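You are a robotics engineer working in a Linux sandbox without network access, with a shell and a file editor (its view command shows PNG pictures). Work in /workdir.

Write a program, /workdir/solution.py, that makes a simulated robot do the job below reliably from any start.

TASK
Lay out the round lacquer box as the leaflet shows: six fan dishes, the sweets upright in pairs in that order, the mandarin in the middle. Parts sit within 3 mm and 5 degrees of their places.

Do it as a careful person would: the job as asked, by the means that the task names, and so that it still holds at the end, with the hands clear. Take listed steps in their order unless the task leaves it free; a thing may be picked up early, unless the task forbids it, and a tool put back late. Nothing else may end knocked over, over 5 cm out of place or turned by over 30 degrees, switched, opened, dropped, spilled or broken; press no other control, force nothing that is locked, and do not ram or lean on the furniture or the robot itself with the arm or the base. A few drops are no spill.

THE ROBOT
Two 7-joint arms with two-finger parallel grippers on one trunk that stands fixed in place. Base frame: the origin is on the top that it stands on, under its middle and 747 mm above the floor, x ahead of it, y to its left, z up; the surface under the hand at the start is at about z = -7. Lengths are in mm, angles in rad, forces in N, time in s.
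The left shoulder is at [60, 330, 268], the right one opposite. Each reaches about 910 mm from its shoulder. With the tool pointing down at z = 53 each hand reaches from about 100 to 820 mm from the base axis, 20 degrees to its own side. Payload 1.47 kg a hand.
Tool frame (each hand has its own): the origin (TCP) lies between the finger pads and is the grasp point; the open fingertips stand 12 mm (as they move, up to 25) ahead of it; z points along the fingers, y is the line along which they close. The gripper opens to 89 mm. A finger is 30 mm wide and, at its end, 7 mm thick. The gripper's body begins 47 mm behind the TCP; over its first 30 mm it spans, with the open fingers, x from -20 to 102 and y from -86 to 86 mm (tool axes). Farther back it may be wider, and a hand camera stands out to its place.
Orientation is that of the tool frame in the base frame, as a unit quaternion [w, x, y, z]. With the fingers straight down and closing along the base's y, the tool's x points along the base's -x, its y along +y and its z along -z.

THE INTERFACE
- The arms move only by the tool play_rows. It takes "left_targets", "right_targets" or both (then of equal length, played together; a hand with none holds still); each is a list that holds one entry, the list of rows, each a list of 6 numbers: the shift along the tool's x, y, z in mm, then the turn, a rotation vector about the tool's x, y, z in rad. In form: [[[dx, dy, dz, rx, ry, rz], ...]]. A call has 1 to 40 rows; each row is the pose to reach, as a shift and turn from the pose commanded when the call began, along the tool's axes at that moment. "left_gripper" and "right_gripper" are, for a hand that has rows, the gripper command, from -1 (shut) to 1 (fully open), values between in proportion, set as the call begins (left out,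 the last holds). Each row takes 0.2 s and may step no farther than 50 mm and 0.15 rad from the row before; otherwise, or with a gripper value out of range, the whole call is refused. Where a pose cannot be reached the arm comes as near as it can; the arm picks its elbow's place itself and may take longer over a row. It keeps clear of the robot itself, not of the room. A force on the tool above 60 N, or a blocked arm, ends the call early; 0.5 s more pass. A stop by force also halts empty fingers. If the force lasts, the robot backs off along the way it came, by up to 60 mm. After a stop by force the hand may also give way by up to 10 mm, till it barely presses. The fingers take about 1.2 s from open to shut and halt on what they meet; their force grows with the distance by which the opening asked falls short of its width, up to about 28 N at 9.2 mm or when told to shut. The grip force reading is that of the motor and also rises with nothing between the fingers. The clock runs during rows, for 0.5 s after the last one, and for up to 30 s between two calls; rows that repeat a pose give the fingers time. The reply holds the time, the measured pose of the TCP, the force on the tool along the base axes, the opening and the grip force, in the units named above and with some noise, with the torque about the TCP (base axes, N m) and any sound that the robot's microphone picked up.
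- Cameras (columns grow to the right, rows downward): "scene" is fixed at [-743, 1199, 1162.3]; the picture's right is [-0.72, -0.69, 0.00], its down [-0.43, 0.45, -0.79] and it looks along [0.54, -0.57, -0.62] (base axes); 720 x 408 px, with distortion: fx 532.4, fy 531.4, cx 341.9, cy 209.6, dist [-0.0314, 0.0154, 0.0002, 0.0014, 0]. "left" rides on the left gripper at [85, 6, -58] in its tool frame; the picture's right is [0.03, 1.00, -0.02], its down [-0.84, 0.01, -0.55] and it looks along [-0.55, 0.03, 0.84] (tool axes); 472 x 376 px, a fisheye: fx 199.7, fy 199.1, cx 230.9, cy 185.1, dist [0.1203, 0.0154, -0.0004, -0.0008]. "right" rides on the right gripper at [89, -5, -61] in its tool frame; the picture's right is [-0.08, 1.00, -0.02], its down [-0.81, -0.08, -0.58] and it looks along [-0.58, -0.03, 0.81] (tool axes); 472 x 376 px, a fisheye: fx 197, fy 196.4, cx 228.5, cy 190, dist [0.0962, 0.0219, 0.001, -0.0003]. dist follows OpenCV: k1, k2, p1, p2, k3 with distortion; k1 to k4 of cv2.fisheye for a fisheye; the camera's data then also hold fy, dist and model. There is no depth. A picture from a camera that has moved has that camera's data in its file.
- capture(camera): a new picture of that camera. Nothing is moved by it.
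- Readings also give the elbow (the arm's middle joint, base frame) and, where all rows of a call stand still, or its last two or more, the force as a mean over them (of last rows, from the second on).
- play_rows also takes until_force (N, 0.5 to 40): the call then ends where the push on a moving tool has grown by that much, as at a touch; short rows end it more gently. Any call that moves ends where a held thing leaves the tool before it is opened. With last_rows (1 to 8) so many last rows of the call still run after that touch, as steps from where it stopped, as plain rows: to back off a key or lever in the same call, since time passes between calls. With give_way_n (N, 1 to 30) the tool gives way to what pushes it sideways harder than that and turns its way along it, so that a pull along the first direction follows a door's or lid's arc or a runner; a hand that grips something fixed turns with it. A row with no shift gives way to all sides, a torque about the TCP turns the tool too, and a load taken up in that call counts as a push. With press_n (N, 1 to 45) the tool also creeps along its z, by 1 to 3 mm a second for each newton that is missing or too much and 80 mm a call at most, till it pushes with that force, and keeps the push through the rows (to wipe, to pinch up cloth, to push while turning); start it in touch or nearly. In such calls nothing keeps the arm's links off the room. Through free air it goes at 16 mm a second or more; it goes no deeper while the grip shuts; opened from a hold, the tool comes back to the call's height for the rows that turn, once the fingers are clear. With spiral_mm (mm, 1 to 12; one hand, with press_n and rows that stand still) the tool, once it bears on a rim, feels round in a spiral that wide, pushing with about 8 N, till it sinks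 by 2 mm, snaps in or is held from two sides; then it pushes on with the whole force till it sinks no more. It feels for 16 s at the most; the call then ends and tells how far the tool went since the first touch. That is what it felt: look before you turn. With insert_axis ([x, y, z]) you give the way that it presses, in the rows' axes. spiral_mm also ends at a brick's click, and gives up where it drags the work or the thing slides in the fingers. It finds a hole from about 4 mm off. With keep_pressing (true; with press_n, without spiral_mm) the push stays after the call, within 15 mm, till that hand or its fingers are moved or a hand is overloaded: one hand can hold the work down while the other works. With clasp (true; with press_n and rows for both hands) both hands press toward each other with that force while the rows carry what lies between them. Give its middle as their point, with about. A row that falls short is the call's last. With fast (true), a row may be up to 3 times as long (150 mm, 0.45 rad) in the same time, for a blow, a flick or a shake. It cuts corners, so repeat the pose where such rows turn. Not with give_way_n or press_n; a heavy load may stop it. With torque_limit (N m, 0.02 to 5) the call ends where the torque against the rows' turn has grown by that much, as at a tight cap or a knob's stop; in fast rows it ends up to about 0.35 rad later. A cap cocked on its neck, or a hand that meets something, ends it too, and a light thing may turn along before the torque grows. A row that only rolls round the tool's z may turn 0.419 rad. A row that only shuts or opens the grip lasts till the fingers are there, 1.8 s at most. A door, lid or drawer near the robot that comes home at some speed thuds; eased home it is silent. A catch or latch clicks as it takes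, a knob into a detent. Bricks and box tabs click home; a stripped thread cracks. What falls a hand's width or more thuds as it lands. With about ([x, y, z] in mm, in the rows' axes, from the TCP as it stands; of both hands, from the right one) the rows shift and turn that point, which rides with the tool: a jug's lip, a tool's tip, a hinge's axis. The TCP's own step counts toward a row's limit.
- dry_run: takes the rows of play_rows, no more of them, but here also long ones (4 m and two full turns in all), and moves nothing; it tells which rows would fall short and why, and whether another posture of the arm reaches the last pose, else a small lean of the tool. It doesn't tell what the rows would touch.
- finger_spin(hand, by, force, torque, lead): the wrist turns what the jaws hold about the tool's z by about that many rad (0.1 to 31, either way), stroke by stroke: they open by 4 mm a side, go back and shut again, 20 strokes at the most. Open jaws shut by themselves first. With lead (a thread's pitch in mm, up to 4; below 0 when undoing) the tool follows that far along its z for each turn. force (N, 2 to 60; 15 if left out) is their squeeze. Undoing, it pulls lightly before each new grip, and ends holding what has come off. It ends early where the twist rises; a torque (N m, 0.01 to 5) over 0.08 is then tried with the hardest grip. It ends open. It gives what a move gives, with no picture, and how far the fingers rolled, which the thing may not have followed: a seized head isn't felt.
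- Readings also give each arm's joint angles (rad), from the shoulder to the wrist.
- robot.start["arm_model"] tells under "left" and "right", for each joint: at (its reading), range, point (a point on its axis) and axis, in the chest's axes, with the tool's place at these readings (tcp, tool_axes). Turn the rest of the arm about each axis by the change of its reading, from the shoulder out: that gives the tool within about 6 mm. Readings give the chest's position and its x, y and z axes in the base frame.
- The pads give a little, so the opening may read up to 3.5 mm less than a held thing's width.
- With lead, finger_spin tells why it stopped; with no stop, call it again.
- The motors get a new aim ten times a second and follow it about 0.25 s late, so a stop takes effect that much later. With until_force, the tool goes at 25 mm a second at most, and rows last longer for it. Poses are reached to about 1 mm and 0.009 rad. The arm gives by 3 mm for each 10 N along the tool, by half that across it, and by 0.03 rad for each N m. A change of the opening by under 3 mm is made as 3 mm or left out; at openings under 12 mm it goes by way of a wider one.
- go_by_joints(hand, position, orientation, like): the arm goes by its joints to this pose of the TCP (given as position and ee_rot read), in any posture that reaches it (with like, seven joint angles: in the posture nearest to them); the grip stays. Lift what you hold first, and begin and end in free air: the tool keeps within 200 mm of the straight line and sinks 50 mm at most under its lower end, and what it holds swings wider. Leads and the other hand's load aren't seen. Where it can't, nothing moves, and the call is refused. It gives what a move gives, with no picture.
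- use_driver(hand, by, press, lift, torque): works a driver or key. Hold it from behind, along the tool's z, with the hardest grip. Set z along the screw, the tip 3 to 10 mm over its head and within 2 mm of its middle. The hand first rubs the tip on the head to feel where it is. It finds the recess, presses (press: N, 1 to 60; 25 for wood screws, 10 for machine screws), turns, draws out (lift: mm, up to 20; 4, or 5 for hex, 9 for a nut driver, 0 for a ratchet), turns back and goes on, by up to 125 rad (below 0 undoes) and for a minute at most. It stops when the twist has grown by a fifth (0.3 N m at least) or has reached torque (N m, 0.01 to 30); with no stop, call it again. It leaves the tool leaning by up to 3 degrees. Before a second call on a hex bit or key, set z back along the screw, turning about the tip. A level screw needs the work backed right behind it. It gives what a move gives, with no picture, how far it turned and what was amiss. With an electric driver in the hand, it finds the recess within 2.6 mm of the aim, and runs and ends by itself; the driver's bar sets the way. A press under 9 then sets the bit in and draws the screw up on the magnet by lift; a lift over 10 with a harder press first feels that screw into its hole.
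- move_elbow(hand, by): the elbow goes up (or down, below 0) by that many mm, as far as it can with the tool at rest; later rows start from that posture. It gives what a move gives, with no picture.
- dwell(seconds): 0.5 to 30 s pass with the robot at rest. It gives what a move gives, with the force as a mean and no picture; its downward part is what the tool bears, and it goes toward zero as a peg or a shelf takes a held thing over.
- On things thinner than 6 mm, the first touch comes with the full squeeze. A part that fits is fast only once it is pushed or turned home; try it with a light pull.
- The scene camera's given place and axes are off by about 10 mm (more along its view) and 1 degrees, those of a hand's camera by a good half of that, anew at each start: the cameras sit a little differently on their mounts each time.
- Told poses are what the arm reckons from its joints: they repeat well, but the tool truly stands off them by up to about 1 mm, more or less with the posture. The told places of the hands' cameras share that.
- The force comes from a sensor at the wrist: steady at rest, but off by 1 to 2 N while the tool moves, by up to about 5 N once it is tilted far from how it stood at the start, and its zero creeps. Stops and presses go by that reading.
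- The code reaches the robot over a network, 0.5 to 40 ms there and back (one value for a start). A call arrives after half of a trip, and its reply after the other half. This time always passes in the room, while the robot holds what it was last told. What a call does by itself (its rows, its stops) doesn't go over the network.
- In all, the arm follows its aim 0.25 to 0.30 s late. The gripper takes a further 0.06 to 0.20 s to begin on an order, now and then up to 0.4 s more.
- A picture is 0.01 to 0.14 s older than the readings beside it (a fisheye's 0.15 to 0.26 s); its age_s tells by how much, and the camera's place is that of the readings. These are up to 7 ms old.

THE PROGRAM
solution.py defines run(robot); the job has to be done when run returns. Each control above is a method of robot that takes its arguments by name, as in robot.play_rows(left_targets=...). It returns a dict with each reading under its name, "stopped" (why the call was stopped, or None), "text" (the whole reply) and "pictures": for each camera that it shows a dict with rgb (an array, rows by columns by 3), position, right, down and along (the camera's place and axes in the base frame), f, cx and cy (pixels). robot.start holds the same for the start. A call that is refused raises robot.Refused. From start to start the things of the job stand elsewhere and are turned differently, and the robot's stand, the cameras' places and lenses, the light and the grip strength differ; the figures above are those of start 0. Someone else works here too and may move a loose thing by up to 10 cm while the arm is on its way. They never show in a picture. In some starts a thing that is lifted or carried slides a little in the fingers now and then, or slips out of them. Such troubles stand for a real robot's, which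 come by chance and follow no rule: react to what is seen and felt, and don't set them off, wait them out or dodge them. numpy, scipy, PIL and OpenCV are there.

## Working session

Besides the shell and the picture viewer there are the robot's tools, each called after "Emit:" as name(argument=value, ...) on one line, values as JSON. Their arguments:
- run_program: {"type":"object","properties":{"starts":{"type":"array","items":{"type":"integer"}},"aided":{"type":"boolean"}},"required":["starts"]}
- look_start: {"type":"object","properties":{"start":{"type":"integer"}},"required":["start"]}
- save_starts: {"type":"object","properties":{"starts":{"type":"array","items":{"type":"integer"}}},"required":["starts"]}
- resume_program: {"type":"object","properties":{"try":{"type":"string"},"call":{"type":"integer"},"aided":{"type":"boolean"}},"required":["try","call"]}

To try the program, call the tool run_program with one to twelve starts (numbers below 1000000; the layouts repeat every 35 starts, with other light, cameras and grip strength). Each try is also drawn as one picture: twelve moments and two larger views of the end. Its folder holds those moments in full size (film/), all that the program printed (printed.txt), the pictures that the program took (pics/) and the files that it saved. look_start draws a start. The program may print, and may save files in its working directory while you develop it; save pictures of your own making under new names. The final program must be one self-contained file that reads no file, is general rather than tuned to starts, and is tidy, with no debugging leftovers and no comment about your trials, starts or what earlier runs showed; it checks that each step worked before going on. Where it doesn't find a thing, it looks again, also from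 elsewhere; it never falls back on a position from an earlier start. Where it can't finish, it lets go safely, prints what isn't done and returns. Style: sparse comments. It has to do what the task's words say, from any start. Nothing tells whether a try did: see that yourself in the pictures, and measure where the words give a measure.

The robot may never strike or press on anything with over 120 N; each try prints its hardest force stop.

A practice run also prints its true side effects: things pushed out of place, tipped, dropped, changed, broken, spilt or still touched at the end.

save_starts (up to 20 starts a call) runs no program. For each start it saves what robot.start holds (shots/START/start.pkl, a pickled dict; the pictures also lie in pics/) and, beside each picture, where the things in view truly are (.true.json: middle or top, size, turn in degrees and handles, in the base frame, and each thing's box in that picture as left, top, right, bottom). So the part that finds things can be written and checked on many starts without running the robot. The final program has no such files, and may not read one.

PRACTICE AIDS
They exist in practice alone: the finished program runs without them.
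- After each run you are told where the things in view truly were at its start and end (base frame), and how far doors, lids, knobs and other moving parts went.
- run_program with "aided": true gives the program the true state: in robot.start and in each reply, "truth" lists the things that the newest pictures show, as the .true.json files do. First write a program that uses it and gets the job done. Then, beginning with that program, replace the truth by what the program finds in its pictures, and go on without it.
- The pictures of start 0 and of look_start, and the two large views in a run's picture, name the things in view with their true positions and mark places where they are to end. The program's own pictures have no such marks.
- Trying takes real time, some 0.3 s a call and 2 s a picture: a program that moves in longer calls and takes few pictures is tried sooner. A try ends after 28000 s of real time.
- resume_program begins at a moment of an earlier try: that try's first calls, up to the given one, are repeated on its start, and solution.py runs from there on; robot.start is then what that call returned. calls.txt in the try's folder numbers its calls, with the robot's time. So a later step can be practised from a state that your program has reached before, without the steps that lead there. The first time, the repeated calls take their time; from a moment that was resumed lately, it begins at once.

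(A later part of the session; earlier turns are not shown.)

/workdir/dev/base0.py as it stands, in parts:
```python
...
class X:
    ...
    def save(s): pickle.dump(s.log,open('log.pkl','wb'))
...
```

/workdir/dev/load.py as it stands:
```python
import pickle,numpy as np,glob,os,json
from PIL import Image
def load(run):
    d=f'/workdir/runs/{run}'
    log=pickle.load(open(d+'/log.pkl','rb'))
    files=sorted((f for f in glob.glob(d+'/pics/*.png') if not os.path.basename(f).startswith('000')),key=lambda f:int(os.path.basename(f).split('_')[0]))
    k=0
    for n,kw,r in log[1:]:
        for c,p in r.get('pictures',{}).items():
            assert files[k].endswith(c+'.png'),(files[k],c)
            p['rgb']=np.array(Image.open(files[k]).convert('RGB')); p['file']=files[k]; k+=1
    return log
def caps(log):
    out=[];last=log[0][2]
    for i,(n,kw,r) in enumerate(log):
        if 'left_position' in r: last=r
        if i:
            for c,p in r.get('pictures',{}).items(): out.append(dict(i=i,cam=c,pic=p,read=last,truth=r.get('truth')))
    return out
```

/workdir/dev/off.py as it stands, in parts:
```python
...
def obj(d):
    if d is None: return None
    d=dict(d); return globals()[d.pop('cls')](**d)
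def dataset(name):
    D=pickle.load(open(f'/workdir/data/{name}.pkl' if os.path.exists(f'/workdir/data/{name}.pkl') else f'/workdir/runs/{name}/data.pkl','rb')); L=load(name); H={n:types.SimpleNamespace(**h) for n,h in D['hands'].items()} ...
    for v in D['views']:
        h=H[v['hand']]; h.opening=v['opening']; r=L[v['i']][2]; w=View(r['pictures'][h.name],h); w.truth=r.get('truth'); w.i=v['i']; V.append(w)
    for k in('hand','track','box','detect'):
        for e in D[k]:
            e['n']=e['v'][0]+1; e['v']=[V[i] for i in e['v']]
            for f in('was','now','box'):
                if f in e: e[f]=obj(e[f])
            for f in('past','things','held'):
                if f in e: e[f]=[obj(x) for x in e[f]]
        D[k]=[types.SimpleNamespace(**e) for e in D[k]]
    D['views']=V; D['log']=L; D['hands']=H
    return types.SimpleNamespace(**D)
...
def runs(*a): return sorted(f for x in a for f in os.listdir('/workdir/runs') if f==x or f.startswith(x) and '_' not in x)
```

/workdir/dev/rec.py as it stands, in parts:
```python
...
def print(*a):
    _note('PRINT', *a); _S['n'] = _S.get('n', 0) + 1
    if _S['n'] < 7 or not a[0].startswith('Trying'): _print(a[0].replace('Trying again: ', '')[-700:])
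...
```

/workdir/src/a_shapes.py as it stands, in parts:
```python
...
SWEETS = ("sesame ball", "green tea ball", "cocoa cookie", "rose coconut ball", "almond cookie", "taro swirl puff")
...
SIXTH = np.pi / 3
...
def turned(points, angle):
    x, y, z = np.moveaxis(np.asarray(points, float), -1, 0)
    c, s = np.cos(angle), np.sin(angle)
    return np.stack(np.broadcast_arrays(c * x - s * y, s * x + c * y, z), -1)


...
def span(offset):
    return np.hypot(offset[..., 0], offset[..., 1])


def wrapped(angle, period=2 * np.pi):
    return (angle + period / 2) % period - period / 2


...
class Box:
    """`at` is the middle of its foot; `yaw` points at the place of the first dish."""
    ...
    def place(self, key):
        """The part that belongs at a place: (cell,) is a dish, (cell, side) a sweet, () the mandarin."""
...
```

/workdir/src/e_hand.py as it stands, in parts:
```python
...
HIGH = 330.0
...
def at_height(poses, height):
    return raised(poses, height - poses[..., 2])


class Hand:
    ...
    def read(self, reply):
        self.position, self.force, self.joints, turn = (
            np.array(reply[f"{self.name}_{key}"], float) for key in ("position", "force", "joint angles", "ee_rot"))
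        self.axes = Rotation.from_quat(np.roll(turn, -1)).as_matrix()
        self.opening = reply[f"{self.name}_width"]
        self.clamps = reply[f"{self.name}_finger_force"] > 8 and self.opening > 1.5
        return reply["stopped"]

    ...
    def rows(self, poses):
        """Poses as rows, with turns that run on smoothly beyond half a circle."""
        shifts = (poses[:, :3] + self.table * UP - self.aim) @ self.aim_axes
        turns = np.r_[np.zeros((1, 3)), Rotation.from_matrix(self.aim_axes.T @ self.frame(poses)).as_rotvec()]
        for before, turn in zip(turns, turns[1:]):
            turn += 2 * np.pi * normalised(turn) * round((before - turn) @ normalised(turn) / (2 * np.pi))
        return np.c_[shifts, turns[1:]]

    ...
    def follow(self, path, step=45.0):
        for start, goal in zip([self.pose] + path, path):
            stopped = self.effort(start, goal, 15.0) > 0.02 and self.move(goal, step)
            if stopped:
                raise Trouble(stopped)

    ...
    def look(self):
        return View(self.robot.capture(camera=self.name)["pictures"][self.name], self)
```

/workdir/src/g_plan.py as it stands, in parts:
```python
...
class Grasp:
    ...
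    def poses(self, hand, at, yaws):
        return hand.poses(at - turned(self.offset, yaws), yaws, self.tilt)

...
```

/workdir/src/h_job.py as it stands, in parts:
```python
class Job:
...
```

Emit:
run_program(starts=[15,24,30,3,13,33,10,29,5,1], aided=true)

```text
start 15: the program ran to its end; ended at 1631 s after 1003 calls; force stops 0; side effects: none; picture: runs/025_start15/film.png
truly, at the start (base frame, mm): round lacquer box middle [254.0, -395.0, 1.0], turned 168.0 degrees; fan dish middle [234.0, -180.0, 3.0], turned -83.0 degrees; fan dish middle [218.0, 2.0, 3.0], turned -89.0 degrees; fan dish middle [331.0, -201.0, 3.0], turned -96.0 degrees; fan dish middle [318.0, -5.0, 3.0], turned -89.0 degrees; fan dish middle [479.0, -205.0, 3.0], turned -97.0 degrees; fan dish middle [438.0, -4.0, 3.0], turned 64.0 degrees; sesame ball middle [368.0, -584.0, 9.0], turned 18.0 degrees; sesame ball middle [370.0, -636.0, 9.0], turned -6.0 degrees; green tea ball middle [200.0, -720.0, 9.0], turned 175.0 degrees; green tea ball middle [299.0, -581.0, 9.0], turned -42.0 degrees; cocoa cookie middle [244.0, -677.0, 4.0], turned -92.0 degrees; cocoa cookie middle [290.0, -698.0, 4.0], turned 9.0 degrees; rose coconut ball middle [274.0, -649.0, 9.0], turned -57.0 degrees; rose coconut ball middle [245.0, -583.0, 9.0], turned 155.0 degrees; almond cookie middle [154.0, -675.0, 4.0], turned 52.0 degrees
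truly, at the end (base frame, mm): round lacquer box middle [256.0, -397.0, 1.0], turned 168.0 degrees; fan dish middle [206.0, -452.0, 10.0], turned 138.0 degrees; fan dish middle [306.0, -343.0, 10.0], turned -42.0 degrees; fan dish middle [184.0, -381.0, 10.0], turned 78.0 degrees; fan dish middle [279.0, -468.0, 10.0], turned -162.0 degrees; fan dish middle [328.0, -413.0, 10.0], turned -102.0 degrees; fan dish middle [234.0, -327.0, 10.0], turned 17.0 degrees; sesame ball middle [296.0, -465.0, 16.0], turned 38.0 degrees; sesame ball middle [262.0, -476.0, 16.0], turned -4.0 degrees; green tea ball middle [335.0, -397.0, 16.0], turned -137.0 degrees; green tea ball middle [327.0, -431.0, 16.0], turned -63.0 degrees; cocoa cookie middle [295.0, -330.0, 11.0], turned -41.0 degrees; cocoa cookie middle [321.0, -354.0, 11.0], turned 65.0 degrees; rose coconut ball middle [249.0, -319.0, 16.0], turned 2.0 degrees; rose coconut ball middle [216.0, -329.0, 16.0], turned 107.0 degrees; almond cookie middle [178.0, -398.0, 11.0], turned 130.0 degrees
the dish is not squarely in the fingers
stopped in row 5 (right hand): the held thing left the tool; the commanded pose is now the measured one
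the dish does not go into its place
the almond cookie has not arrived
no grasp is in reach
d 1.0/0.8 0.3/0.7 0.8/1.1 0.9/0.9 0.9/0.7 0.7/0.6 s 0.7/0.9 0.6/0.8 g 0.5/0.9 0.8/1.4 c 1.2/2.4 1.3/2.3 r 0.7/0.8 0.6/0.8 a 0.5 0.8/1.2 t 1.1 0.9 m 1.5
calls 1004 pics 136 real 1554 s, robot 1451 s

start 24: the program ran to its end; ended at 1646 s after 844 calls; force stops 0; side effects: none; picture: runs/025_start24/film.png
truly, at the start (base frame, mm): round lacquer box middle [261.0, -348.0, 4.0], turned -81.0 degrees; fan dish middle [105.0, -130.0, 5.0], turned -13.0 degrees; fan dish middle [158.0, 57.0, 5.0], turned 74.0 degrees; fan dish middle [307.0, -113.0, 5.0], turned -95.0 degrees; fan dish middle [317.0, 22.0, 5.0], turned -122.0 degrees; fan dish middle [595.0, -85.0, 5.0], turned 106.0 degrees; fan dish middle [456.0, -8.0, 5.0], turned 84.0 degrees; sesame ball middle [112.0, -708.0, 12.0], turned -154.0 degrees; sesame ball middle [290.0, -634.0, 12.0], turned 127.0 degrees; green tea ball middle [239.0, -614.0, 12.0], turned 82.0 degrees; green tea ball middle [171.0, -632.0, 12.0], turned 148.0 degrees; cocoa cookie middle [266.0, -685.0, 7.0], turned 45.0 degrees; cocoa cookie middle [121.0, -588.0, 7.0], turned 154.0 degrees; rose coconut ball middle [307.0, -693.0, 12.0], turned 32.0 degrees; rose coconut ball middle [245.0, -572.0, 12.0], turned 171.0 degrees; almond cookie middle [112.0, -642.0, 7.0], turned -160.0 degrees
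truly, at the end (base frame, mm): round lacquer box middle [262.0, -348.0, 4.0], turned -81.0 degrees; fan dish middle [202.0, -10.0, 5.0], turned 30.0 degrees; fan dish middle [250.0, -273.0, 13.0], turned 9.0 degrees; fan dish middle [202.0, -397.0, 13.0], turned 128.0 degrees; fan dish middle [322.0, -300.0, 13.0], turned -50.0 degrees; fan dish middle [334.0, -375.0, 13.0], turned -111.0 degrees; fan dish middle [274.0, -425.0, 13.0], turned -171.0 degrees; sesame ball middle [112.0, -708.0, 12.0], turned -154.0 degrees; sesame ball middle [290.0, -634.0, 12.0], turned 127.0 degrees; green tea ball middle [239.0, -614.0, 12.0], turned 82.0 degrees; green tea ball middle [171.0, -632.0, 12.0], turned 148.0 degrees; cocoa cookie middle [266.0, -685.0, 7.0], turned 45.0 degrees; cocoa cookie middle [121.0, -588.0, 7.0], turned 154.0 degrees; rose coconut ball middle [307.0, -693.0, 12.0], turned 32.0 degrees; rose coconut ball middle [245.0, -572.0, 12.0], turned 171.0 degrees; almond cookie middle [112.0, -642.0, 7.0], turned -160.0 degrees
stopped in row 8 (right hand): the held thing left the tool; the commanded pose is now the measured one
stopped in row 4 (left hand): the held thing left the tool; the commanded pose is now the measured one
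the arm fell short
the arm fell short
the arm fell short
the arm fell short
Giving up: a dish could not be placed
Not done: dish, 1 of 6 not in place
Not done: sesame ball, 2 of 2 not in place
Not done: green tea ball, 2 of 2 not in place
Not done: cocoa cookie, 2 of 2 not in place
Not done: rose coconut ball, 2 of 2 not in place
Not done: almond cookie, 2 of 2 not in place
Not done: taro swirl puff, 2 of 2 not in place
Not done: mandarin, 1 of 1 not in place
d 0.6/1.1 0.1/0.6 0.6/0.4 0.1/0.9 - 0.9/0.6 s - - g - - c - - r - - a - - t - - m -
calls 845 pics 85 real 1450 s, robot 1320 s

start 30: the program ran to its end; ended at 1366 s after 982 calls; force stops 0; side effects: none; picture: runs/025_start30/film.png
truly, at the start (base frame, mm): round lacquer box middle [240.0, -434.0, -1.0], turned -94.0 degrees; fan dish middle [193.0, -220.0, 1.0], turned 162.0 degrees; fan dish middle [123.0, -70.0, 1.0], turned 39.0 degrees; fan dish middle [341.0, -240.0, 1.0], turned -95.0 degrees; fan dish middle [402.0, -73.0, 1.0], turned -72.0 degrees; fan dish middle [441.0, -179.0, 1.0], turned -89.0 degrees; fan dish middle [602.0, -102.0, 1.0], turned 53.0 degrees; sesame ball middle [247.0, -636.0, 7.0], turned 82.0 degrees; sesame ball middle [190.0, -688.0, 7.0], turned -46.0 degrees; green tea ball middle [334.0, -755.0, 7.0], turned -132.0 degrees; green tea ball middle [359.0, -633.0, 7.0], turned 130.0 degrees; cocoa cookie middle [264.0, -696.0, 2.0], turned 158.0 degrees; cocoa cookie middle [211.0, -775.0, 2.0], turned 44.0 degrees; rose coconut ball middle [308.0, -690.0, 7.0], turned 134.0 degrees; rose coconut ball middle [305.0, -624.0, 7.0], turned -180.0 degrees; almond cookie middle [377.0, -675.0, 2.0], turned -136.0 degrees
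truly, at the end (base frame, mm): round lacquer box middle [241.0, -435.0, -1.0], turned -94.0 degrees; fan dish middle [181.0, -394.0, 8.0], turned 56.0 degrees; fan dish middle [246.0, -362.0, 8.0], turned -3.0 degrees; fan dish middle [302.0, -475.0, 8.0], turned -123.0 degrees; fan dish middle [176.0, -468.0, 8.0], turned 116.0 degrees; fan dish middle [306.0, -403.0, 8.0], turned -64.0 degrees; fan dish middle [235.0, -508.0, 8.0], turned 176.0 degrees; sesame ball middle [218.0, -510.0, 14.0], turned 126.0 degrees; sesame ball middle [253.0, -511.0, 14.0], turned -51.0 degrees; green tea ball middle [314.0, -463.0, 14.0], turned -101.0 degrees; green tea ball middle [295.0, -491.0, 14.0], turned 91.0 degrees; cocoa cookie middle [317.0, -418.0, 9.0], turned 97.0 degrees; cocoa cookie middle [301.0, -387.0, 9.0], turned -13.0 degrees; rose coconut ball middle [263.0, -361.0, 14.0], turned -155.0 degrees; rose coconut ball middle [229.0, -359.0, 14.0], turned 107.0 degrees; almond cookie middle [169.0, -408.0, 9.0], turned -142.0 degrees
stopped in row 7 (right hand): the held thing left the tool; the commanded pose is now the measured one
the dish does not go into its place
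the arm fell short
the arm fell short
no viewpoint is in reach
no viewpoint is in reach
Giving up: a taro swirl puff could not be placed
Not done: taro swirl puff, 2 of 2 not in place
Not done: mandarin, 1 of 1 not in place
d 1.1/1.2 0.5/1.1 0.3/0.3 0.2/0.8 0.8/0.5 0.7/1.3 s 1.4/0.8 0.4/0.7 g 1.3/1.3 1.2/0.5 c 1.3/0.6 1.2/0.9 r 0.7/0.7 1.2/0.7 a 2.3 2.7/1.9 t - - m -
calls 983 pics 108 real 1475 s, robot 1270 s

start 3: the program ran to its end; ended at 1436 s after 874 calls; force stops 0; side effects: none; picture: runs/025_start3/film.png
truly, at the start (base frame, mm): round lacquer box middle [293.0, -293.0, 8.0], turned -96.0 degrees; fan dish middle [219.0, -77.0, 10.0], turned 107.0 degrees; fan dish middle [185.0, 82.0, 10.0], turned 154.0 degrees; fan dish middle [65.0, -151.0, 10.0], turned 116.0 degrees; fan dish middle [314.0, 95.0, 10.0], turned -86.0 degrees; fan dish middle [347.0, -44.0, 10.0], turned -104.0 degrees; fan dish middle [499.0, 119.0, 10.0], turned -92.0 degrees; sesame ball middle [322.0, -540.0, 16.0], turned -81.0 degrees; sesame ball middle [274.0, -633.0, 16.0], turned 7.0 degrees; green tea ball middle [416.0, -478.0, 16.0], turned -2.0 degrees; green tea ball middle [385.0, -550.0, 16.0], turned 6.0 degrees; cocoa cookie middle [254.0, -548.0, 11.0], turned -70.0 degrees; cocoa cookie middle [388.0, -623.0, 11.0], turned 103.0 degrees; rose coconut ball middle [204.0, -563.0, 16.0], turned -144.0 degrees; rose coconut ball middle [287.0, -472.0, 16.0], turned 151.0 degrees; almond cookie middle [206.0, -608.0, 11.0], turned -37.0 degrees
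truly, at the end (base frame, mm): round lacquer box middle [293.0, -293.0, 8.0], turned -96.0 degrees; fan dish middle [229.0, -244.0, 18.0], turned 53.0 degrees; fan dish middle [220.0, -325.0, 18.0], turned 114.0 degrees; fan dish middle [285.0, -372.0, 18.0], turned 174.0 degrees; fan dish middle [367.0, -260.0, 18.0], turned -66.0 degrees; fan dish middle [358.0, -340.0, 18.0], turned -126.0 degrees; fan dish middle [301.0, -213.0, 18.0], turned -6.0 degrees; sesame ball middle [303.0, -377.0, 25.0], turned -111.0 degrees; sesame ball middle [266.0, -374.0, 25.0], turned -41.0 degrees; green tea ball middle [372.0, -328.0, 25.0], turned 13.0 degrees; green tea ball middle [350.0, -357.0, 25.0], turned -27.0 degrees; cocoa cookie middle [378.0, -280.0, 20.0], turned -24.0 degrees; cocoa cookie middle [362.0, -242.0, 20.0], turned 138.0 degrees; rose coconut ball middle [284.0, -207.0, 25.0], turned 148.0 degrees; rose coconut ball middle [321.0, -211.0, 25.0], turned -168.0 degrees; almond cookie middle [237.0, -227.0, 20.0], turned -15.0 degrees
no grasp is in reach
d 1.2/1.0 0.6/0.2 0.5/0.7 0.8/0.4 0.6/2.1 0.5/0.8 s 1.8/1.1 0.4/1.6 g 0.6/1.1 1.1/1.4 c 2.8/3.5 1.1/0.9 r 1.6/0.6 1.2/1.6 a 1.2/1.1 0.7 t 1.8 1.6 m 1.4
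calls 875 pics 121 real 1352 s, robot 1270 s

start 13: the program ran to its end; ended at 1260 s after 772 calls; force stops 0; side effects: none; picture: runs/025_start13/film.png
truly, at the start (base frame, mm): round lacquer box middle [276.0, -326.0, 8.0], turned 92.0 degrees; fan dish middle [163.0, -90.0, 10.0], turned -122.0 degrees; fan dish middle [203.0, 93.0, 10.0], turned -85.0 degrees; fan dish middle [329.0, -60.0, 10.0], turned -91.0 degrees; fan dish middle [582.0, -2.0, 10.0], turned -57.0 degrees; fan dish middle [426.0, -119.0, 10.0], turned -97.0 degrees; fan dish middle [331.0, 53.0, 10.0], turned 159.0 degrees; sesame ball middle [243.0, -673.0, 16.0], turned 68.0 degrees; sesame ball middle [265.0, -551.0, 16.0], turned -105.0 degrees; green tea ball middle [197.0, -517.0, 16.0], turned 11.0 degrees; green tea ball middle [161.0, -661.0, 16.0], turned 154.0 degrees; cocoa cookie middle [289.0, -670.0, 11.0], turned 127.0 degrees; cocoa cookie middle [346.0, -657.0, 11.0], turned -72.0 degrees; rose coconut ball middle [311.0, -533.0, 16.0], turned -25.0 degrees; rose coconut ball middle [293.0, -623.0, 16.0], turned 68.0 degrees; almond cookie middle [179.0, -604.0, 11.0], turned -11.0 degrees
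truly, at the end (base frame, mm): round lacquer box middle [278.0, -327.0, 8.0], turned 93.0 degrees; fan dish middle [347.0, -362.0, 17.0], turned -117.0 degrees; fan dish middle [274.0, -250.0, 17.0], turned 4.0 degrees; fan dish middle [213.0, -369.0, 17.0], turned 122.0 degrees; fan dish middle [209.0, -291.0, 17.0], turned 63.0 degrees; fan dish middle [343.0, -285.0, 17.0], turned -57.0 degrees; fan dish middle [283.0, -405.0, 17.0], turned -177.0 degrees; sesame ball middle [265.0, -409.0, 24.0], turned 41.0 degrees; sesame ball middle [301.0, -406.0, 24.0], turned -133.0 degrees; green tea ball middle [342.0, -381.0, 24.0], turned 45.0 degrees; green tea ball middle [359.0, -348.0, 24.0], turned -137.0 degrees; cocoa cookie middle [356.0, -299.0, 19.0], turned 155.0 degrees; cocoa cookie middle [336.0, -268.0, 19.0], turned 6.0 degrees; rose coconut ball middle [292.0, -245.0, 24.0], turned -95.0 degrees; rose coconut ball middle [256.0, -246.0, 24.0], turned -7.0 degrees; almond cookie middle [199.0, -305.0, 19.0], turned 34.0 degrees
the arm fell short
the arm fell short
d 1.1/1.2 0.6/0.1 0.6/0.2 0.8/0.3 0.6/0.9 0.5/0.2 s 1.5/1.4 0.5/0.7 g 1.3/0.8 0.9/1.1 c 0.8/0.4 0.4/0.8 r 0.6/0.5 1.7/1.5 a 0.9 0.6/2.4 t 1.5 1.2 m 1.7
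calls 773 pics 104 real 1223 s, robot 1153 s

start 33: the program ran to its end; ended at 1258 s after 756 calls; force stops 0; side effects: none; picture: runs/025_start33/film.png
truly, at the start (base frame, mm): round lacquer box middle [311.0, -32.0, 9.0], turned -81.0 degrees; fan dish middle [124.0, 93.0, 10.0], turned 78.0 degrees; fan dish middle [216.0, 247.0, 10.0], turned 71.0 degrees; fan dish middle [133.0, -63.0, 10.0], turned -112.0 degrees; fan dish middle [336.0, 296.0, 10.0], turned -88.0 degrees; fan dish middle [430.0, 173.0, 10.0], turned 77.0 degrees; fan dish middle [565.0, 333.0, 10.0], turned 149.0 degrees; sesame ball middle [351.0, -202.0, 17.0], turned 40.0 degrees; sesame ball middle [292.0, -228.0, 17.0], turned 135.0 degrees; green tea ball middle [156.0, -201.0, 17.0], turned 68.0 degrees; green tea ball middle [278.0, -334.0, 17.0], turned -32.0 degrees; cocoa cookie middle [238.0, -314.0, 12.0], turned -48.0 degrees; cocoa cookie middle [150.0, -280.0, 12.0], turned -2.0 degrees; rose coconut ball middle [290.0, -291.0, 17.0], turned -121.0 degrees; rose coconut ball middle [341.0, -352.0, 17.0], turned 152.0 degrees; almond cookie middle [184.0, -322.0, 12.0], turned 116.0 degrees
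truly, at the end (base frame, mm): round lacquer box middle [311.0, -31.0, 9.0], turned -81.0 degrees; fan dish middle [236.0, -2.0, 18.0], turned 69.0 degrees; fan dish middle [300.0, 50.0, 18.0], turned 8.0 degrees; fan dish middle [388.0, -60.0, 18.0], turned -111.0 degrees; fan dish middle [376.0, 20.0, 18.0], turned -51.0 degrees; fan dish middle [247.0, -82.0, 18.0], turned 128.0 degrees; fan dish middle [324.0, -112.0, 18.0], turned -172.0 degrees; sesame ball middle [305.0, -117.0, 25.0], turned 58.0 degrees; sesame ball middle [344.0, -112.0, 25.0], turned 155.0 degrees; green tea ball middle [399.0, -44.0, 25.0], turned 54.0 degrees; green tea ball middle [384.0, -80.0, 25.0], turned 85.0 degrees; cocoa cookie middle [365.0, 37.0, 20.0], turned -27.0 degrees; cocoa cookie middle [389.0, 6.0, 20.0], turned 74.0 degrees; rose coconut ball middle [280.0, 51.0, 25.0], turned -121.0 degrees; rose coconut ball middle [318.0, 56.0, 25.0], turned -131.0 degrees; almond cookie middle [240.0, 17.0, 20.0], turned 55.0 degrees
d 0.8/0.4 0.9/0.8 0.6/1.6 0.8/1.9 0.1/1.3 1.0/0.7 s 1.1/1.4 1.2/0.3 g 1.2/0.4 0.9/1.5 c 1.3/1.6 0.7/1.0 r 0.8/1.0 0.8/2.0 a 0.7/1.9 0.8 t 1.2 0.0 m 1.5
calls 757 pics 107 real 1232 s, robot 1145 s

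start 10: the program ran to its end; ended at 1423 s after 836 calls; force stops 0; side effects: none; picture: runs/025_start10/film.png
truly, at the start (base frame, mm): round lacquer box middle [307.0, 112.0, 2.0], turned -89.0 degrees; fan dish middle [260.0, 371.0, 3.0], turned -99.0 degrees; fan dish middle [97.0, 448.0, 3.0], turned -19.0 degrees; fan dish middle [338.0, 317.0, 3.0], turned -101.0 degrees; fan dish middle [384.0, 500.0, 3.0], turned 91.0 degrees; fan dish middle [463.0, 309.0, 3.0], turned -85.0 degrees; fan dish middle [581.0, 372.0, 3.0], turned -73.0 degrees; sesame ball middle [184.0, -82.0, 10.0], turned -150.0 degrees; sesame ball middle [135.0, -164.0, 10.0], turned 169.0 degrees; green tea ball middle [136.0, -110.0, 10.0], turned 94.0 degrees; green tea ball middle [232.0, -106.0, 10.0], turned -14.0 degrees; cocoa cookie middle [266.0, -221.0, 4.0], turned -98.0 degrees; cocoa cookie middle [323.0, -85.0, 4.0], turned -159.0 degrees; rose coconut ball middle [203.0, -215.0, 10.0], turned -113.0 degrees; rose coconut ball middle [315.0, -206.0, 10.0], turned 125.0 degrees; almond cookie middle [137.0, -224.0, 4.0], turned -93.0 degrees
truly, at the end (base frame, mm): round lacquer box middle [307.0, 112.0, 2.0], turned -89.0 degrees; fan dish middle [306.0, 196.0, 12.0], turned 1.0 degrees; fan dish middle [234.0, 69.0, 12.0], turned 121.0 degrees; fan dish middle [378.0, 156.0, 12.0], turned -58.0 degrees; fan dish middle [233.0, 152.0, 12.0], turned 61.0 degrees; fan dish middle [381.0, 72.0, 12.0], turned -119.0 degrees; fan dish middle [307.0, 28.0, 12.0], turned -179.0 degrees; sesame ball middle [287.0, 24.0, 19.0], turned -161.0 degrees; sesame ball middle [327.0, 26.0, 19.0], turned 152.0 degrees; green tea ball middle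 [393.0, 87.0, 19.0], turned 36.0 degrees; green tea ball middle [373.0, 52.0, 19.0], turned -35.0 degrees; cocoa cookie middle [369.0, 174.0, 13.0], turned -63.0 degrees; cocoa cookie middle [390.0, 141.0, 13.0], turned -133.0 degrees; rose coconut ball middle [326.0, 200.0, 19.0], turned -25.0 degrees; rose coconut ball middle [286.0, 199.0, 19.0], turned 115.0 degrees; almond cookie middle [241.0, 172.0, 13.0], turned -149.0 degrees
the dish is not where it was
the green tea ball has not arrived
d 1.1/1.6 0.9/1.0 1.3/1.6 0.7/0.7 0.8/1.0 0.9/0.8 s 0.5/1.3 1.2/2.7 g 1.8/1.4 1.0/1.1 c 1.3/3.3 1.7/3.3 r 0.9/0.6 0.4/1.3 a 0.7/1.4 0.4 t 1.3 1.3 m 1.0
calls 837 pics 120 real 1364 s, robot 1295 s

start 29: the program ran to its end; ended at 791 s after 610 calls; force stops 0; side effects: none; picture: runs/025_start29/film.png
truly, at the start (base frame, mm): round lacquer box middle [304.0, -468.0, 3.0], turned -108.0 degrees; fan dish middle [163.0, -339.0, 4.0], turned -83.0 degrees; fan dish middle [194.0, -158.0, 4.0], turned 0.0 degrees; fan dish middle [318.0, -283.0, 4.0], turned -80.0 degrees; fan dish middle [310.0, -47.0, 4.0], turned -16.0 degrees; fan dish middle [412.0, -262.0, 4.0], turned -97.0 degrees; fan dish middle [436.0, -85.0, 4.0], turned 143.0 degrees; sesame ball middle [221.0, -729.0, 11.0], turned -87.0 degrees; sesame ball middle [379.0, -708.0, 11.0], turned -55.0 degrees; green tea ball middle [260.0, -781.0, 11.0], turned 172.0 degrees; green tea ball middle [240.0, -657.0, 11.0], turned -143.0 degrees; cocoa cookie middle [306.0, -779.0, 6.0], turned -104.0 degrees; cocoa cookie middle [153.0, -710.0, 6.0], turned -155.0 degrees; rose coconut ball middle [166.0, -789.0, 11.0], turned -3.0 degrees; rose coconut ball middle [290.0,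 -627.0, 11.0], turned -171.0 degrees; almond cookie middle [348.0, -753.0, 6.0], turned 136.0 degrees
truly, at the end (base frame, mm): round lacquer box middle [307.0, -469.0, 3.0], turned -108.0 degrees; fan dish middle [163.0, -339.0, 4.0], turned -83.0 degrees; fan dish middle [331.0, -396.0, 12.0], turned -18.0 degrees; fan dish middle [382.0, -453.0, 12.0], turned -77.0 degrees; fan dish middle [234.0, -485.0, 12.0], turned 103.0 degrees; fan dish middle [358.0, -526.0, 12.0], turned -137.0 degrees; fan dish middle [285.0, -542.0, 12.0], turned 163.0 degrees; sesame ball middle [221.0, -729.0, 11.0], turned -87.0 degrees; sesame ball middle [379.0, -708.0, 11.0], turned -55.0 degrees; green tea ball middle [260.0, -781.0, 11.0], turned 172.0 degrees; green tea ball middle [240.0, -657.0, 11.0], turned -143.0 degrees; cocoa cookie middle [306.0, -779.0, 6.0], turned -104.0 degrees; cocoa cookie middle [153.0, -710.0, 6.0], turned -155.0 degrees; rose coconut ball middle [166.0, -789.0, 11.0], turned -3.0 degrees; rose coconut ball middle [290.0, -627.0, 11.0], turned -171.0 degrees; almond cookie middle [348.0, -753.0, 6.0], turned 136.0 degrees
the dish does not go into its place
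no grasp is in reach
no grasp is in reach
no grasp is in reach
no grasp is in reach
no grasp is in reach
Giving up: a dish could not be placed
Not done: dish, 1 of 6 not in place
Not done: sesame ball, 2 of 2 not in place
Not done: green tea ball, 2 of 2 not in place
Not done: cocoa cookie, 2 of 2 not in place
Not done: rose coconut ball, 2 of 2 not in place
Not done: almond cookie, 2 of 2 not in place
Not done: taro swirl puff, 2 of 2 not in place
Not done: mandarin, 1 of 1 not in place
d 0.5/1.7 1.2/0.5 1.1/0.6 0.4/0.8 - 0.7/1.4 s - - g - - c - - r - - a - - t - - m -
calls 611 pics 53 real 876 s, robot 743 s

start 5: the program ran to its end; ended at 1380 s after 843 calls; force stops 0; side effects: none; picture: runs/025_start5/film.png
truly, at the start (base frame, mm): round lacquer box middle [328.0, -308.0, -1.0], turned -94.0 degrees; fan dish middle [164.0, -119.0, 1.0], turned 17.0 degrees; fan dish middle [169.0, 42.0, 1.0], turned -105.0 degrees; fan dish middle [355.0, -118.0, 1.0], turned -93.0 degrees; fan dish middle [278.0, 12.0, 1.0], turned -94.0 degrees; fan dish middle [446.0, -69.0, 1.0], turned 66.0 degrees; fan dish middle [597.0, 0.0, 1.0], turned 157.0 degrees; sesame ball middle [251.0, -637.0, 7.0], turned -56.0 degrees; sesame ball middle [360.0, -571.0, 7.0], turned -100.0 degrees; green tea ball middle [190.0, -565.0, 7.0], turned -169.0 degrees; green tea ball middle [273.0, -526.0, 7.0], turned 12.0 degrees; cocoa cookie middle [335.0, -538.0, 2.0], turned 179.0 degrees; cocoa cookie middle [156.0, -497.0, 2.0], turned 130.0 degrees; rose coconut ball middle [327.0, -657.0, 7.0], turned 18.0 degrees; rose coconut ball middle [219.0, -614.0, 7.0], turned 105.0 degrees; almond cookie middle [286.0, -576.0, 2.0], turned 43.0 degrees
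truly, at the end (base frame, mm): round lacquer box middle [328.0, -308.0, -1.0], turned -94.0 degrees; fan dish middle [335.0, -234.0, 8.0], turned -4.0 degrees; fan dish middle [322.0, -382.0, 8.0], turned 176.0 degrees; fan dish middle [395.0, -276.0, 8.0], turned -64.0 degrees; fan dish middle [390.0, -350.0, 8.0], turned -124.0 degrees; fan dish middle [261.0, -340.0, 8.0], turned 116.0 degrees; fan dish middle [267.0, -266.0, 8.0], turned 57.0 degrees; sesame ball middle [305.0, -385.0, 14.0], turned -54.0 degrees; sesame ball middle [340.0, -386.0, 14.0], turned 176.0 degrees; green tea ball middle [403.0, -338.0, 14.0], turned 162.0 degrees; green tea ball middle [382.0, -366.0, 14.0], turned -23.0 degrees; cocoa cookie middle [405.0, -291.0, 10.0], turned -152.0 degrees; cocoa cookie middle [390.0, -260.0, 10.0], turned 4.0 degrees; rose coconut ball middle [317.0, -229.0, 14.0], turned -64.0 degrees; rose coconut ball middle [352.0, -233.0, 14.0], turned 171.0 degrees; almond cookie middle [255.0, -279.0, 10.0], turned 15.0 degrees
the cocoa cookie has not arrived
d 0.6/1.0 0.4/0.2 0.4/0.8 0.8/1.9 0.9/1.0 0.4/0.8 s 0.9/0.6 0.7/1.3 g 0.3/0.9 1.4/1.3 c 1.8/1.5 1.1/2.5 r 0.5/1.8 1.6/1.5 a 0.8 0.3/1.9 t 1.2 0.6 m 1.1
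calls 844 pics 124 real 1294 s, robot 1218 s

start 1: the program ran to its end; ended at 1332 s after 790 calls; force stops 0; side effects: none; picture: runs/025_start1/film.png
truly, at the start (base frame, mm): round lacquer box middle [287.0, -109.0, 7.0], turned -91.0 degrees; fan dish middle [140.0, 151.0, 8.0], turned 140.0 degrees; fan dish middle [202.0, 342.0, 8.0], turned -119.0 degrees; fan dish middle [321.0, 169.0, 8.0], turned -80.0 degrees; fan dish middle [327.0, 291.0, 8.0], turned -179.0 degrees; fan dish middle [427.0, 169.0, 8.0], turned -81.0 degrees; fan dish middle [575.0, 186.0, 8.0], turned 92.0 degrees; sesame ball middle [250.0, -357.0, 15.0], turned 77.0 degrees; sesame ball middle [366.0, -380.0, 15.0], turned 112.0 degrees; green tea ball middle [148.0, -422.0, 15.0], turned -80.0 degrees; green tea ball middle [298.0, -328.0, 15.0], turned 157.0 degrees; cocoa cookie middle [365.0, -321.0, 10.0], turned -64.0 degrees; cocoa cookie middle [231.0, -310.0, 10.0], turned -56.0 degrees; rose coconut ball middle [316.0, -369.0, 15.0], turned -43.0 degrees; rose coconut ball middle [171.0, -363.0, 15.0], turned 175.0 degrees; almond cookie middle [182.0, -305.0, 10.0], turned -169.0 degrees
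truly, at the end (base frame, mm): round lacquer box middle [287.0, -109.0, 7.0], turned -91.0 degrees; fan dish middle [214.0, -150.0, 17.0], turned 119.0 degrees; fan dish middle [287.0, -25.0, 17.0], turned 0.0 degrees; fan dish middle [361.0, -68.0, 17.0], turned -61.0 degrees; fan dish middle [360.0, -152.0, 17.0], turned -120.0 degrees; fan dish middle [286.0, -194.0, 17.0], turned 179.0 degrees; fan dish middle [215.0, -67.0, 17.0], turned 59.0 degrees; sesame ball middle [306.0, -197.0, 24.0], turned 118.0 degrees; sesame ball middle [266.0, -197.0, 24.0], turned 106.0 degrees; green tea ball middle [373.0, -138.0, 24.0], turned -113.0 degrees; green tea ball middle [353.0, -171.0, 24.0], turned 129.0 degrees; cocoa cookie middle [354.0, -49.0, 18.0], turned -52.0 degrees; cocoa cookie middle [373.0, -84.0, 18.0], turned -1.0 degrees; rose coconut ball middle [268.0, -21.0, 24.0], turned -58.0 degrees; rose coconut ball middle [307.0, -23.0, 24.0], turned -169.0 degrees; almond cookie middle [222.0, -47.0, 18.0], turned 173.0 degrees
d 0.3/0.9 0.7/0.9 0.3/0.4 0.7/1.5 0.9/1.4 0.8/0.7 s 1.4/0.9 1.7/0.4 g 0.2/1.3 1.2/1.1 c 0.3/0.8 0.3/0.4 r 0.4/2.4 1.9/0.4 a 0.4/0.7 0.6 t 1.1 0.5 m 1.4
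calls 791 pics 110 real 1256 s, robot 1184 s
```

```bash
cd /workdir && cat > tmp/k5.py <<'E'
exec(open('/workdir/dev/off.py').read())
# final truth of all parts in the box frame (radial, tangential) and the program's estimate
np.set_printoptions(precision=1)
for name in runs(*sys.argv[1:]):
    D=pickle.load(open(f'/workdir/runs/{name}/data.pkl','rb')); bx=D['box']; 
    ye=[np.degrees(wrapped(e['now']['yaw']-e['true'][1],SIXTH)) for e in bx if e['true']]
    print(name,'s',round(bx[0]['now']['scale']*240,1),'yaw err',np.array(ye)[::max(1,len(ye)//14)])
E
python tmp/k5.py 025; ./nt 025_start10 | grep -E "mount" | awk 'NR%3==0'; grep -E " mount " runs/025_start10/notes.txt | awk 'NR%3==0';  ./nt 025_start10 | grep -E "(PLAN|PUSH|MISS) (coco|sesa)" -B3 | grep -E "box|PLAN|PUSH|MISS" | cut -c1-120
```

```text
025_start1 s 254.9 yaw err [0.1 0.1 0.5 0.3 0.3 0.3 0.4 0.5 0.4 0.6 0.5 0.6 0.2 0.4 0.3 0.4 0.5]
025_start10 s 255.8 yaw err [ 0.9  0.4  0.   0.  -0.1 -0.1  0.   0.1  0.1  0.1  0.2  0.4 -0.2  0.2  0.2  0.1  0.1]
025_start13 s 234.2 yaw err [ 0.6  0.5 -0.3 -0.2 -0.  -0.1 -0.1 -0.1 -0.1 -0.1  0.1 -0.3 -0.3 -0.1 -0.2 -0.3]
025_start15 s 223.4 yaw err [-0.6  0.6  0.4 -0.2 -0.2 -0.3 -0.  -0.3 -0.2 -0.1 -0.1 -0.1 -0.3 -0.2 -0.2]
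025_start24 s 232.7 yaw err [ 0.1  0.1  0.7  0.6  0.5  0.4 -0.3 -0.2  0.4  0.1]
025_start29 s 230.3 yaw err [0.4 0.4 0.6 0.4 0.6 0.5 0.9 1.  0.7 0.9 0.7]
025_start3 s 243.2 yaw err [-0.1 -0.6 -0.2 -0.2 -0.2 -0.3 -0.3 -0.3 -0.2 -0.2 -0.3 -0.3 -0.4 -0.4 -0.4 -0.4]
025_start30 s 219.2 yaw err [0.5 0.7 0.5 0.6 0.6 0.6 0.6 0.6 0.5 0.6 0.6 0.2 0.7 0.5 0.6 0.6 0.6 0.5]
025_start33 s 247.3 yaw err [ 0.2  0.2 -0.1 -0.  -0.   0.1  0.1 -0.2  0.  -0.   0.1 -0.  -0.   0.1 -0.1  0.1  0.1]
025_start5 s 226.3 yaw err [ 0.3  0.1 -0.4 -0.1 -0.   0.  -0.2 -0.1 -0.1 -0.2 -0.2 -0.7 -0.4 -0.3 -0.2]
48/p14 mount left [2.3 -1.4 -7.5] [0. 0.1 -0.1] E[-0.5 -0.2 -0.1] 0.4deg s1.0523 0.95 table -8.09
76/p20 mount right [-0.2 -4.2 -1.4] [0.7 -0.1 0.] E[0.1 -0.1 -0.1] 0.3deg s1.0656 0.94 table -8.06
48/p14 mount left [ 2.3 -1.4 -7.5] [ 0.   0.1 -0.1] E[-0.5 -0.2 -0.1] 0.4deg s1.0523 0.95 table -8.09
76/p20 mount right [-0.2 -4.2 -1.4] [ 0.7 -0.1  0. ] E[ 0.1 -0.1 -0.1] 0.3deg s1.0656 0.94 table -8.06
274/p46 box True 0.85 E[-0.1 0.9 -3.2] 0.0deg
274/p46 MISS dish (5,) True [0.1 -0.2] E[-0.7 -0.6 -2.6] 0.2deg
276/p46 PLAN sesam right 0.52 [191.7 -79.8 40.3 2.2 0.] (0, -1) [296.5 24.4 45.7 2.1 0.] [8. 0. -35.9] 45.97
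299/p49 box True 0.80 E[0.7 1. -0.8] -0.3deg
299/p49 MISS sesam (0, -1) True [0.3 -0.3] E[0.9 -0. 0.]
301/p49 PLAN sesam left 0.80 [126.6 -167.3 40.3 5. 0.] (0, 1) [320.4 24.9 48.1 4.1 0.] [-8. 0. -35.9] 45.97
325/p52 MISS sesam (0, 1) True [-0.5 -1.9] E[-0.7 -0.2 -2.4]
326/p52 PUSH sesam left 0.28 [347.1 23.8 46.8 5.5 0.] (0, 1) [351.1 23.7 46.8 5.5 0.] [0. -23.9 -37.1] 74.59
330/p53 MISS sesam (0, 1) True [-0.4 -1.6] E[-0.4 -0.6 -2.3]
339/p54 MISS sesam (0, 1) True [0.2 1.9] E[0.2 -1.5 -2.2]
340/p54 PUSH sesam left 0.10 [305.8 31.1 47.1 6. 0.] (0, -1) [308.9 32.3 47.1 6. 0.] [0. -23.9 -37.1] 74.59
343/p55 MISS sesam (0, -1) True [0.4 -0.1] E[-0.5 -0.5 -2.2]
344/p55 PUSH sesam left 0.06 [300.6 27.4 42. 5.5 0.] (0, 1) [296.7 27.8 42. 5.5 0.] [0. 30.9 -32.1] 88.70
348/p56 MISS sesam (0, 1) True [0.1 1.8] E[0.1 -1.2 -2.3]
357/p57 MISS sesam (0, 1) True [-0.6 -0.7] E[-1.1 -1.1 -2.1]
479/p73 MISS green (1, 1) True [0.2 -1.] E[-0.7 -0.5 -1.4]
481/p73 PLAN cocoa right 1.45 [266.6 -230.5 38.2 1.1 0.] (2, 1) [372.9 166.6 46.6 1.2 0.] [8. 0. -33.7] 48.10
506/p76 box True 0.88 E[-0.6 -0.6 0.4] 0.3deg
506/p76 MISS cocoa (2, 1) True [-2.6 -0.1] E[0.3 0.2 1.2]
507/p76 PUSH cocoa right 0.33 [388.5 181.3 42.2 1.4 0.] (2, 1) [391. 183.9 42.2 1.4 0.] [8. 20.2 -28.9] 74.59
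511/p77 box True 0.95 E[-0.5 -1. -0.] 0.1deg
511/p77 MISS cocoa (2, 1) True [-2.5 0.1] E[0.6 0. 0.7]
519/p78 box True 0.95 E[-0.6 -1.3 -0.2] 0.1deg
519/p78 MISS cocoa (2, 1) True [-0.9 0.4] E[0.5 -0.1 0.6]
520/p78 PLAN cocoa right 2.50 [323.9 -76.7 38.2 0.8 0.] (2, -1) [387.1 146.5 48.5 1.1 0.] [-8. 0. -33.7] 48.10
543/p81 MISS cocoa (2, -1) True [-1. 0.5] E[-0.2 -0.9 0.3]
```

```bash
cd /workdir && cat > tmp/k5.py <<'E'
exec(open('/workdir/dev/off.py').read())
# final truth of all parts in the box frame (radial, tangential) and the program's estimate
np.set_printoptions(precision=1); A=[]; V=os.environ.get('V')
for name in runs(*sys.argv[1:]):
    f=f'/workdir/runs/{name}/data.pkl'; D=pickle.load(open(f if os.path.exists(f) else f'/workdir/data/{name}.pkl','rb')); L=pickle.load(open(f'/workdir/runs/{name}/log.pkl','rb'))
    e=[e for e in D['box'] if len(e['v'])==1][-1]; T=next(r['truth'] for n,k,r in L[D['views'][e['v'][0]]['i']::-1] if r.get('truth') and n=='capture')
    b=[t for t in T if 'lacquer' in t['name']][0]; E=obj(e['now']); B=Box(np.r_[b['centre'][:2],0],E.yaw+wrapped(np.radians(b['yaw']+90)-np.pi/2-E.yaw,SIXTH),b['size'][0]/240)
    sc=[float(x) for x in re.findall(r'mount.* s([\d.]+)',open(f'/workdir/runs/{name}/notes.txt').read())][2::3]
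    o=f'{name} ds%{(np.array(sc)/B.scale-1)*100}'; last={t['id']:t for t in D['track'] if len(t['v'])==1 and t['ok']}; rows=[]
    for t in last.values():
        x=obj(t['now']); Ex=obj(t['box'])
        if x.kind in SWEETS and x.place:
            c=[np.r_[u['centre'][:2],0] for u in T if u['name']==x.kind and span(np.array(u['centre'])-B.place(x.place).at)<10]
            if c:
                g=B.place(x.place); tr=turned(c[0]-g.at,-g.yaw)[:2]; h=Ex.place(x.place); es=turned(x.at-h.at,-h.yaw)[:2]; rows.append((*tr,*es,g.yaw,x.place[0]))
    if len(rows)<6: print(o); continue
    r=np.array(rows); d=r[:,2:4]-r[:,:2]; y=r[:,4]
    M=np.r_[np.c_[np.cos(y),np.sin(y),0*y,1+0*y],np.c_[-np.sin(y),np.cos(y),1+0*y,0*y]]; p=np.linalg.lstsq(M,d.T.ravel(),rcond=None)[0]
    print(o,'max true %.1f'%span(r[:,:2]).max(),'common(x,y,tang,rad)',p,'resid %.2f'%(d.T.ravel()-M@p).std()); A+=rows
A=np.array(A); print('true mean',A[:,:2].mean(0),'sd',A[:,:2].std(0),'est-true sd',(A[:,2:4]-A[:,:2]).std(0))
for c in range(5): a=A[A[:,5]==c]; print(SWEETS[c][:5],'true',a[:,:2].mean(0),'est',a[:,2:4].mean(0),end='; ')
E
python tmp/k5.py 024 025
```

```text
024_start0 ds%[ 0.1 -0.2] max true 2.4 common(x,y,tang,rad) [ 0.  -0.2 -0.5  0.9] resid 0.74
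024_start1 ds%[-0.2 -0.2] max true 1.8 common(x,y,tang,rad) [-0.1  0.5 -1.   0.5] resid 0.58
024_start4 ds%[ 0.3 -0.1] max true 1.9 common(x,y,tang,rad) [ 0.3 -0.1 -0.7  0.5] resid 0.33
024_start7 ds%[-0.2 -0.2] max true 1.9 common(x,y,tang,rad) [-0.4  0.3  0.2  0.9] resid 0.54
025_start1 ds%[ 0.4 -0. ] max true 2.5 common(x,y,tang,rad) [ 0.   0.3 -0.3  0.5] resid 0.38
025_start10 ds%[-0.2  1.1] max true 2.6 common(x,y,tang,rad) [ 0.3 -0.6 -0.   0.3] resid 0.43
025_start13 ds%[0.1 0.1] max true 2.4 common(x,y,tang,rad) [-0.4 -0.1 -0.2  0.1] resid 0.50
025_start15 ds%[0.1 0.2] max true 2.3 common(x,y,tang,rad) [0.2 0.1 0.6 0.4] resid 0.48
025_start24 ds%[-0.4 -0.1]
025_start29 ds%[ 0.4 -0.3]
025_start3 ds%[-0.2 -0.3] max true 3.5 common(x,y,tang,rad) [-0.2 -0.2  0.6  0.7] resid 0.57
025_start30 ds%[39.3 -0.3 -0.4] max true 2.1 common(x,y,tang,rad) [-0.3 -0.5 -0.6  0.5] resid 0.48
025_start33 ds%[-0.2  0.1] max true 2.0 common(x,y,tang,rad) [-0.3  0.   0.5  0.4] resid 0.48
025_start5 ds%[0.1 0.2] max true 2.4 common(x,y,tang,rad) [0.2 0.5 0.5 0.2] resid 0.59
true mean [-0.5 -0.1] sd [0.8 1. ] est-true sd [0.6 0.8]
sesam true [-0.3  0.2] est [0.3 0.4]; green true [-0.1 -0. ] est [ 0.2 -0.4]; cocoa true [-1.  -0.5] est [-0.6 -0.3]; rose  true [-0.4 -0.2] est [ 0.1 -0.5]; almon true [-0.7 -0.3] est [ 0.1 -0.3]; 
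```

```bash
cd /workdir && ls -la pics | head -20; ls tmp | tr '\n' ' '; ls runs | tr '\n' ' ' | cut -c1-600; grep -l -i leaf tmp/*.py dev/*.py
```

```text
total 8
drwxr-xr-x  2 agent agent 4096 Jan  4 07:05 .
drwxr-xr-x 10 agent agent 4096 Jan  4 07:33 ..
a.png a.py b.png c.py cal.pkl cal2.pkl chain.py clr.py d.py d1.txt d2.txt dish.py dz.py e1.py e2.py e3.py e4.py e5.py e6.py e7.py ed.py fin.py k1.py k2.py k3.py k4.py k5.py m.py m0.png m1.png m2.png o1.txt o2.txt p.py p0.py p1.py p1.txt p2.txt p_all.txt pp.py prof.py q1.py q2.py q3.py q4.py q5.py r.py room.py s.py src_v2 st.py sw.py t.py v.py v1.py v2.py v3.py v4.py v5.py v6.py v7.py v8.py v9.py w.py 002_start1 004_start0 005_start0 006_start0 007_start0 008_start0 009_start0 010_start0 011_start0 011_start1 011_start15 011_start19 011_start7 011_start9 012_start0 013_start0 014_start0 015_start0 015_start12 015_start16 016_start36 016_start37 016_start38 016_start39 016_start40 016_start41 016_start43 016_start45 016_start46 016_start48 016_start49 016_start50 017_start47 017_start51 017_start70 017_start71 017_start74 017_start75 018_start70 019_start71 019_start75 020_start0 020_start71 020_start75 021_start0 021_start12 021_start71 021_start75 022_start15 022_start28 022_start30 022_st
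tmp/st.py
```

```bash
cd /workdir && python - <<'E'
import glob,numpy as np,cv2
from PIL import Image
ims=[]
for d in sorted(glob.glob('runs/00*'))+['runs/010_start0']:
    F=[f for f in sorted(glob.glob(d+'/pics/*.png')) if '/000' not in f and 'scene' not in f]; print(d,len(F),end='; ')
    for f in F[:9]:
        k=cv2.resize(np.array(Image.open(f).convert('RGB')),(130,104),interpolation=cv2.INTER_AREA); cv2.putText(k,d[5:8]+'/'+f.split('/')[-1][:5],(2,10),0,0.35,(255,255,0),1); ims.append(k)
ims=ims[:40]
while len(ims)%10: ims.append(ims[0]*0)
Image.fromarray(np.vstack([np.hstack(ims[i:i+10]) for i in range(0,len(ims),10)])).save('tmp/b.png')
E
```

```text
runs/002_start1 0; runs/004_start0 0; runs/005_start0 0; runs/006_start0 0; runs/007_start0 0; runs/008_start0 0; runs/009_start0 0; runs/010_start0 0; Traceback (most recent call last):
  File "<stdin>", line 10, in <module>
    return _nx.concatenate(arrs, 0, dtype=dtype, casting=casting)
           ~~~~~~~~~~~~~~~^^^^^^^^^^^^^^^^^^^^^^^^^^^^^^^^^^^^^^^
ValueError: need at least one array to concatenate
```

View /workdir/tmp/b.png

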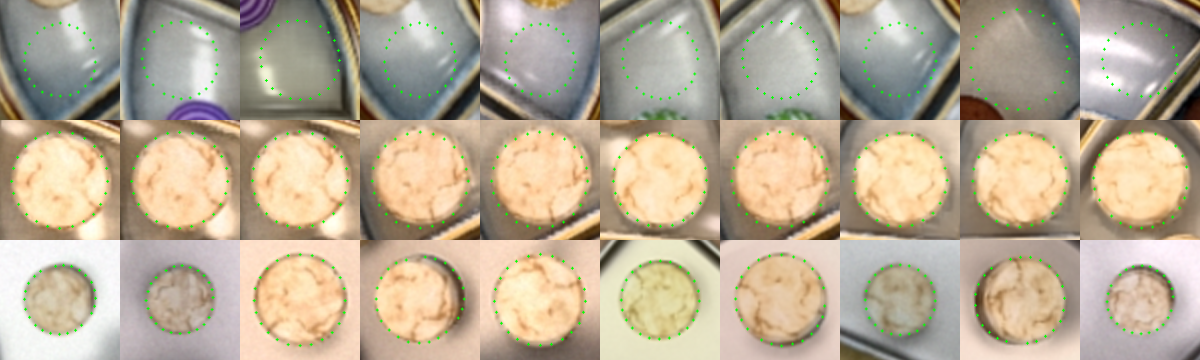

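```bash
cd /workdir && for d in runs/00* runs/010*; do echo $d $(ls $d | tr '\n' ' ') $(ls $d/pics 2>/dev/null | wc -l); done; ls runs/011_start0/pics | wc -l;  ls runs/016_start36/pics | wc -l; ls runs/023_start0/pics | wc -l; df -h . | tail -1; du -sh runs; ls -d runs/*/pics | wc -l; ls -d runs/* | wc -l
```

```text
runs/002_start1 pics 1
runs/004_start0 calls.txt film.png log.pkl printed.txt solution.py 0
runs/005_start0 calls.txt film.png log.pkl printed.txt solution.py 0
runs/006_start0 calls.txt film.png log.pkl printed.txt solution.py 0
runs/007_start0 calls.txt film.png log.pkl printed.txt solution.py 0
runs/008_start0 calls.txt film.png log.pkl printed.txt solution.py 0
runs/009_start0 calls.txt film.png log.pkl printed.txt solution.py 0
runs/010_start0 calls.txt film.png log.pkl printed.txt solution.py 0
0
42
74
/dev/vda        252G  3.2G   78G   4% /
1.7G	runs
60
74ls: cannot access 'runs/011_start0/pics': No such file or directory
```

```bash
cd /workdir && cat > tmp/e8.py <<'E'
def _lay(self):
    for hand in self.hands: hand.follow([at_height(hand.pose, HIGH), hand.rest])
    h = self.hand = self.hands[1]
    for x, y, z, t in ((470, 60, 230, -0.3), (520, 90, 210, -0.35), (520, 50, 200, -0.35), (520, 250, 210, -0.35), (480, 200, 130, -0.35), (470, 200, 300, -0.3)):
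        h.follow([h.poses(np.array([x, y, z], float), np.array(0.0), t) * [1, 1, 1, 1, 1]]); h.look()
    h.follow([at_height(h.pose, HIGH), h.rest])
Job.lay_out = _lay
def _score(): return ''
def print(*a): pass
E
./mk tmp/e8.py
```

```text
1857 solution.py
```

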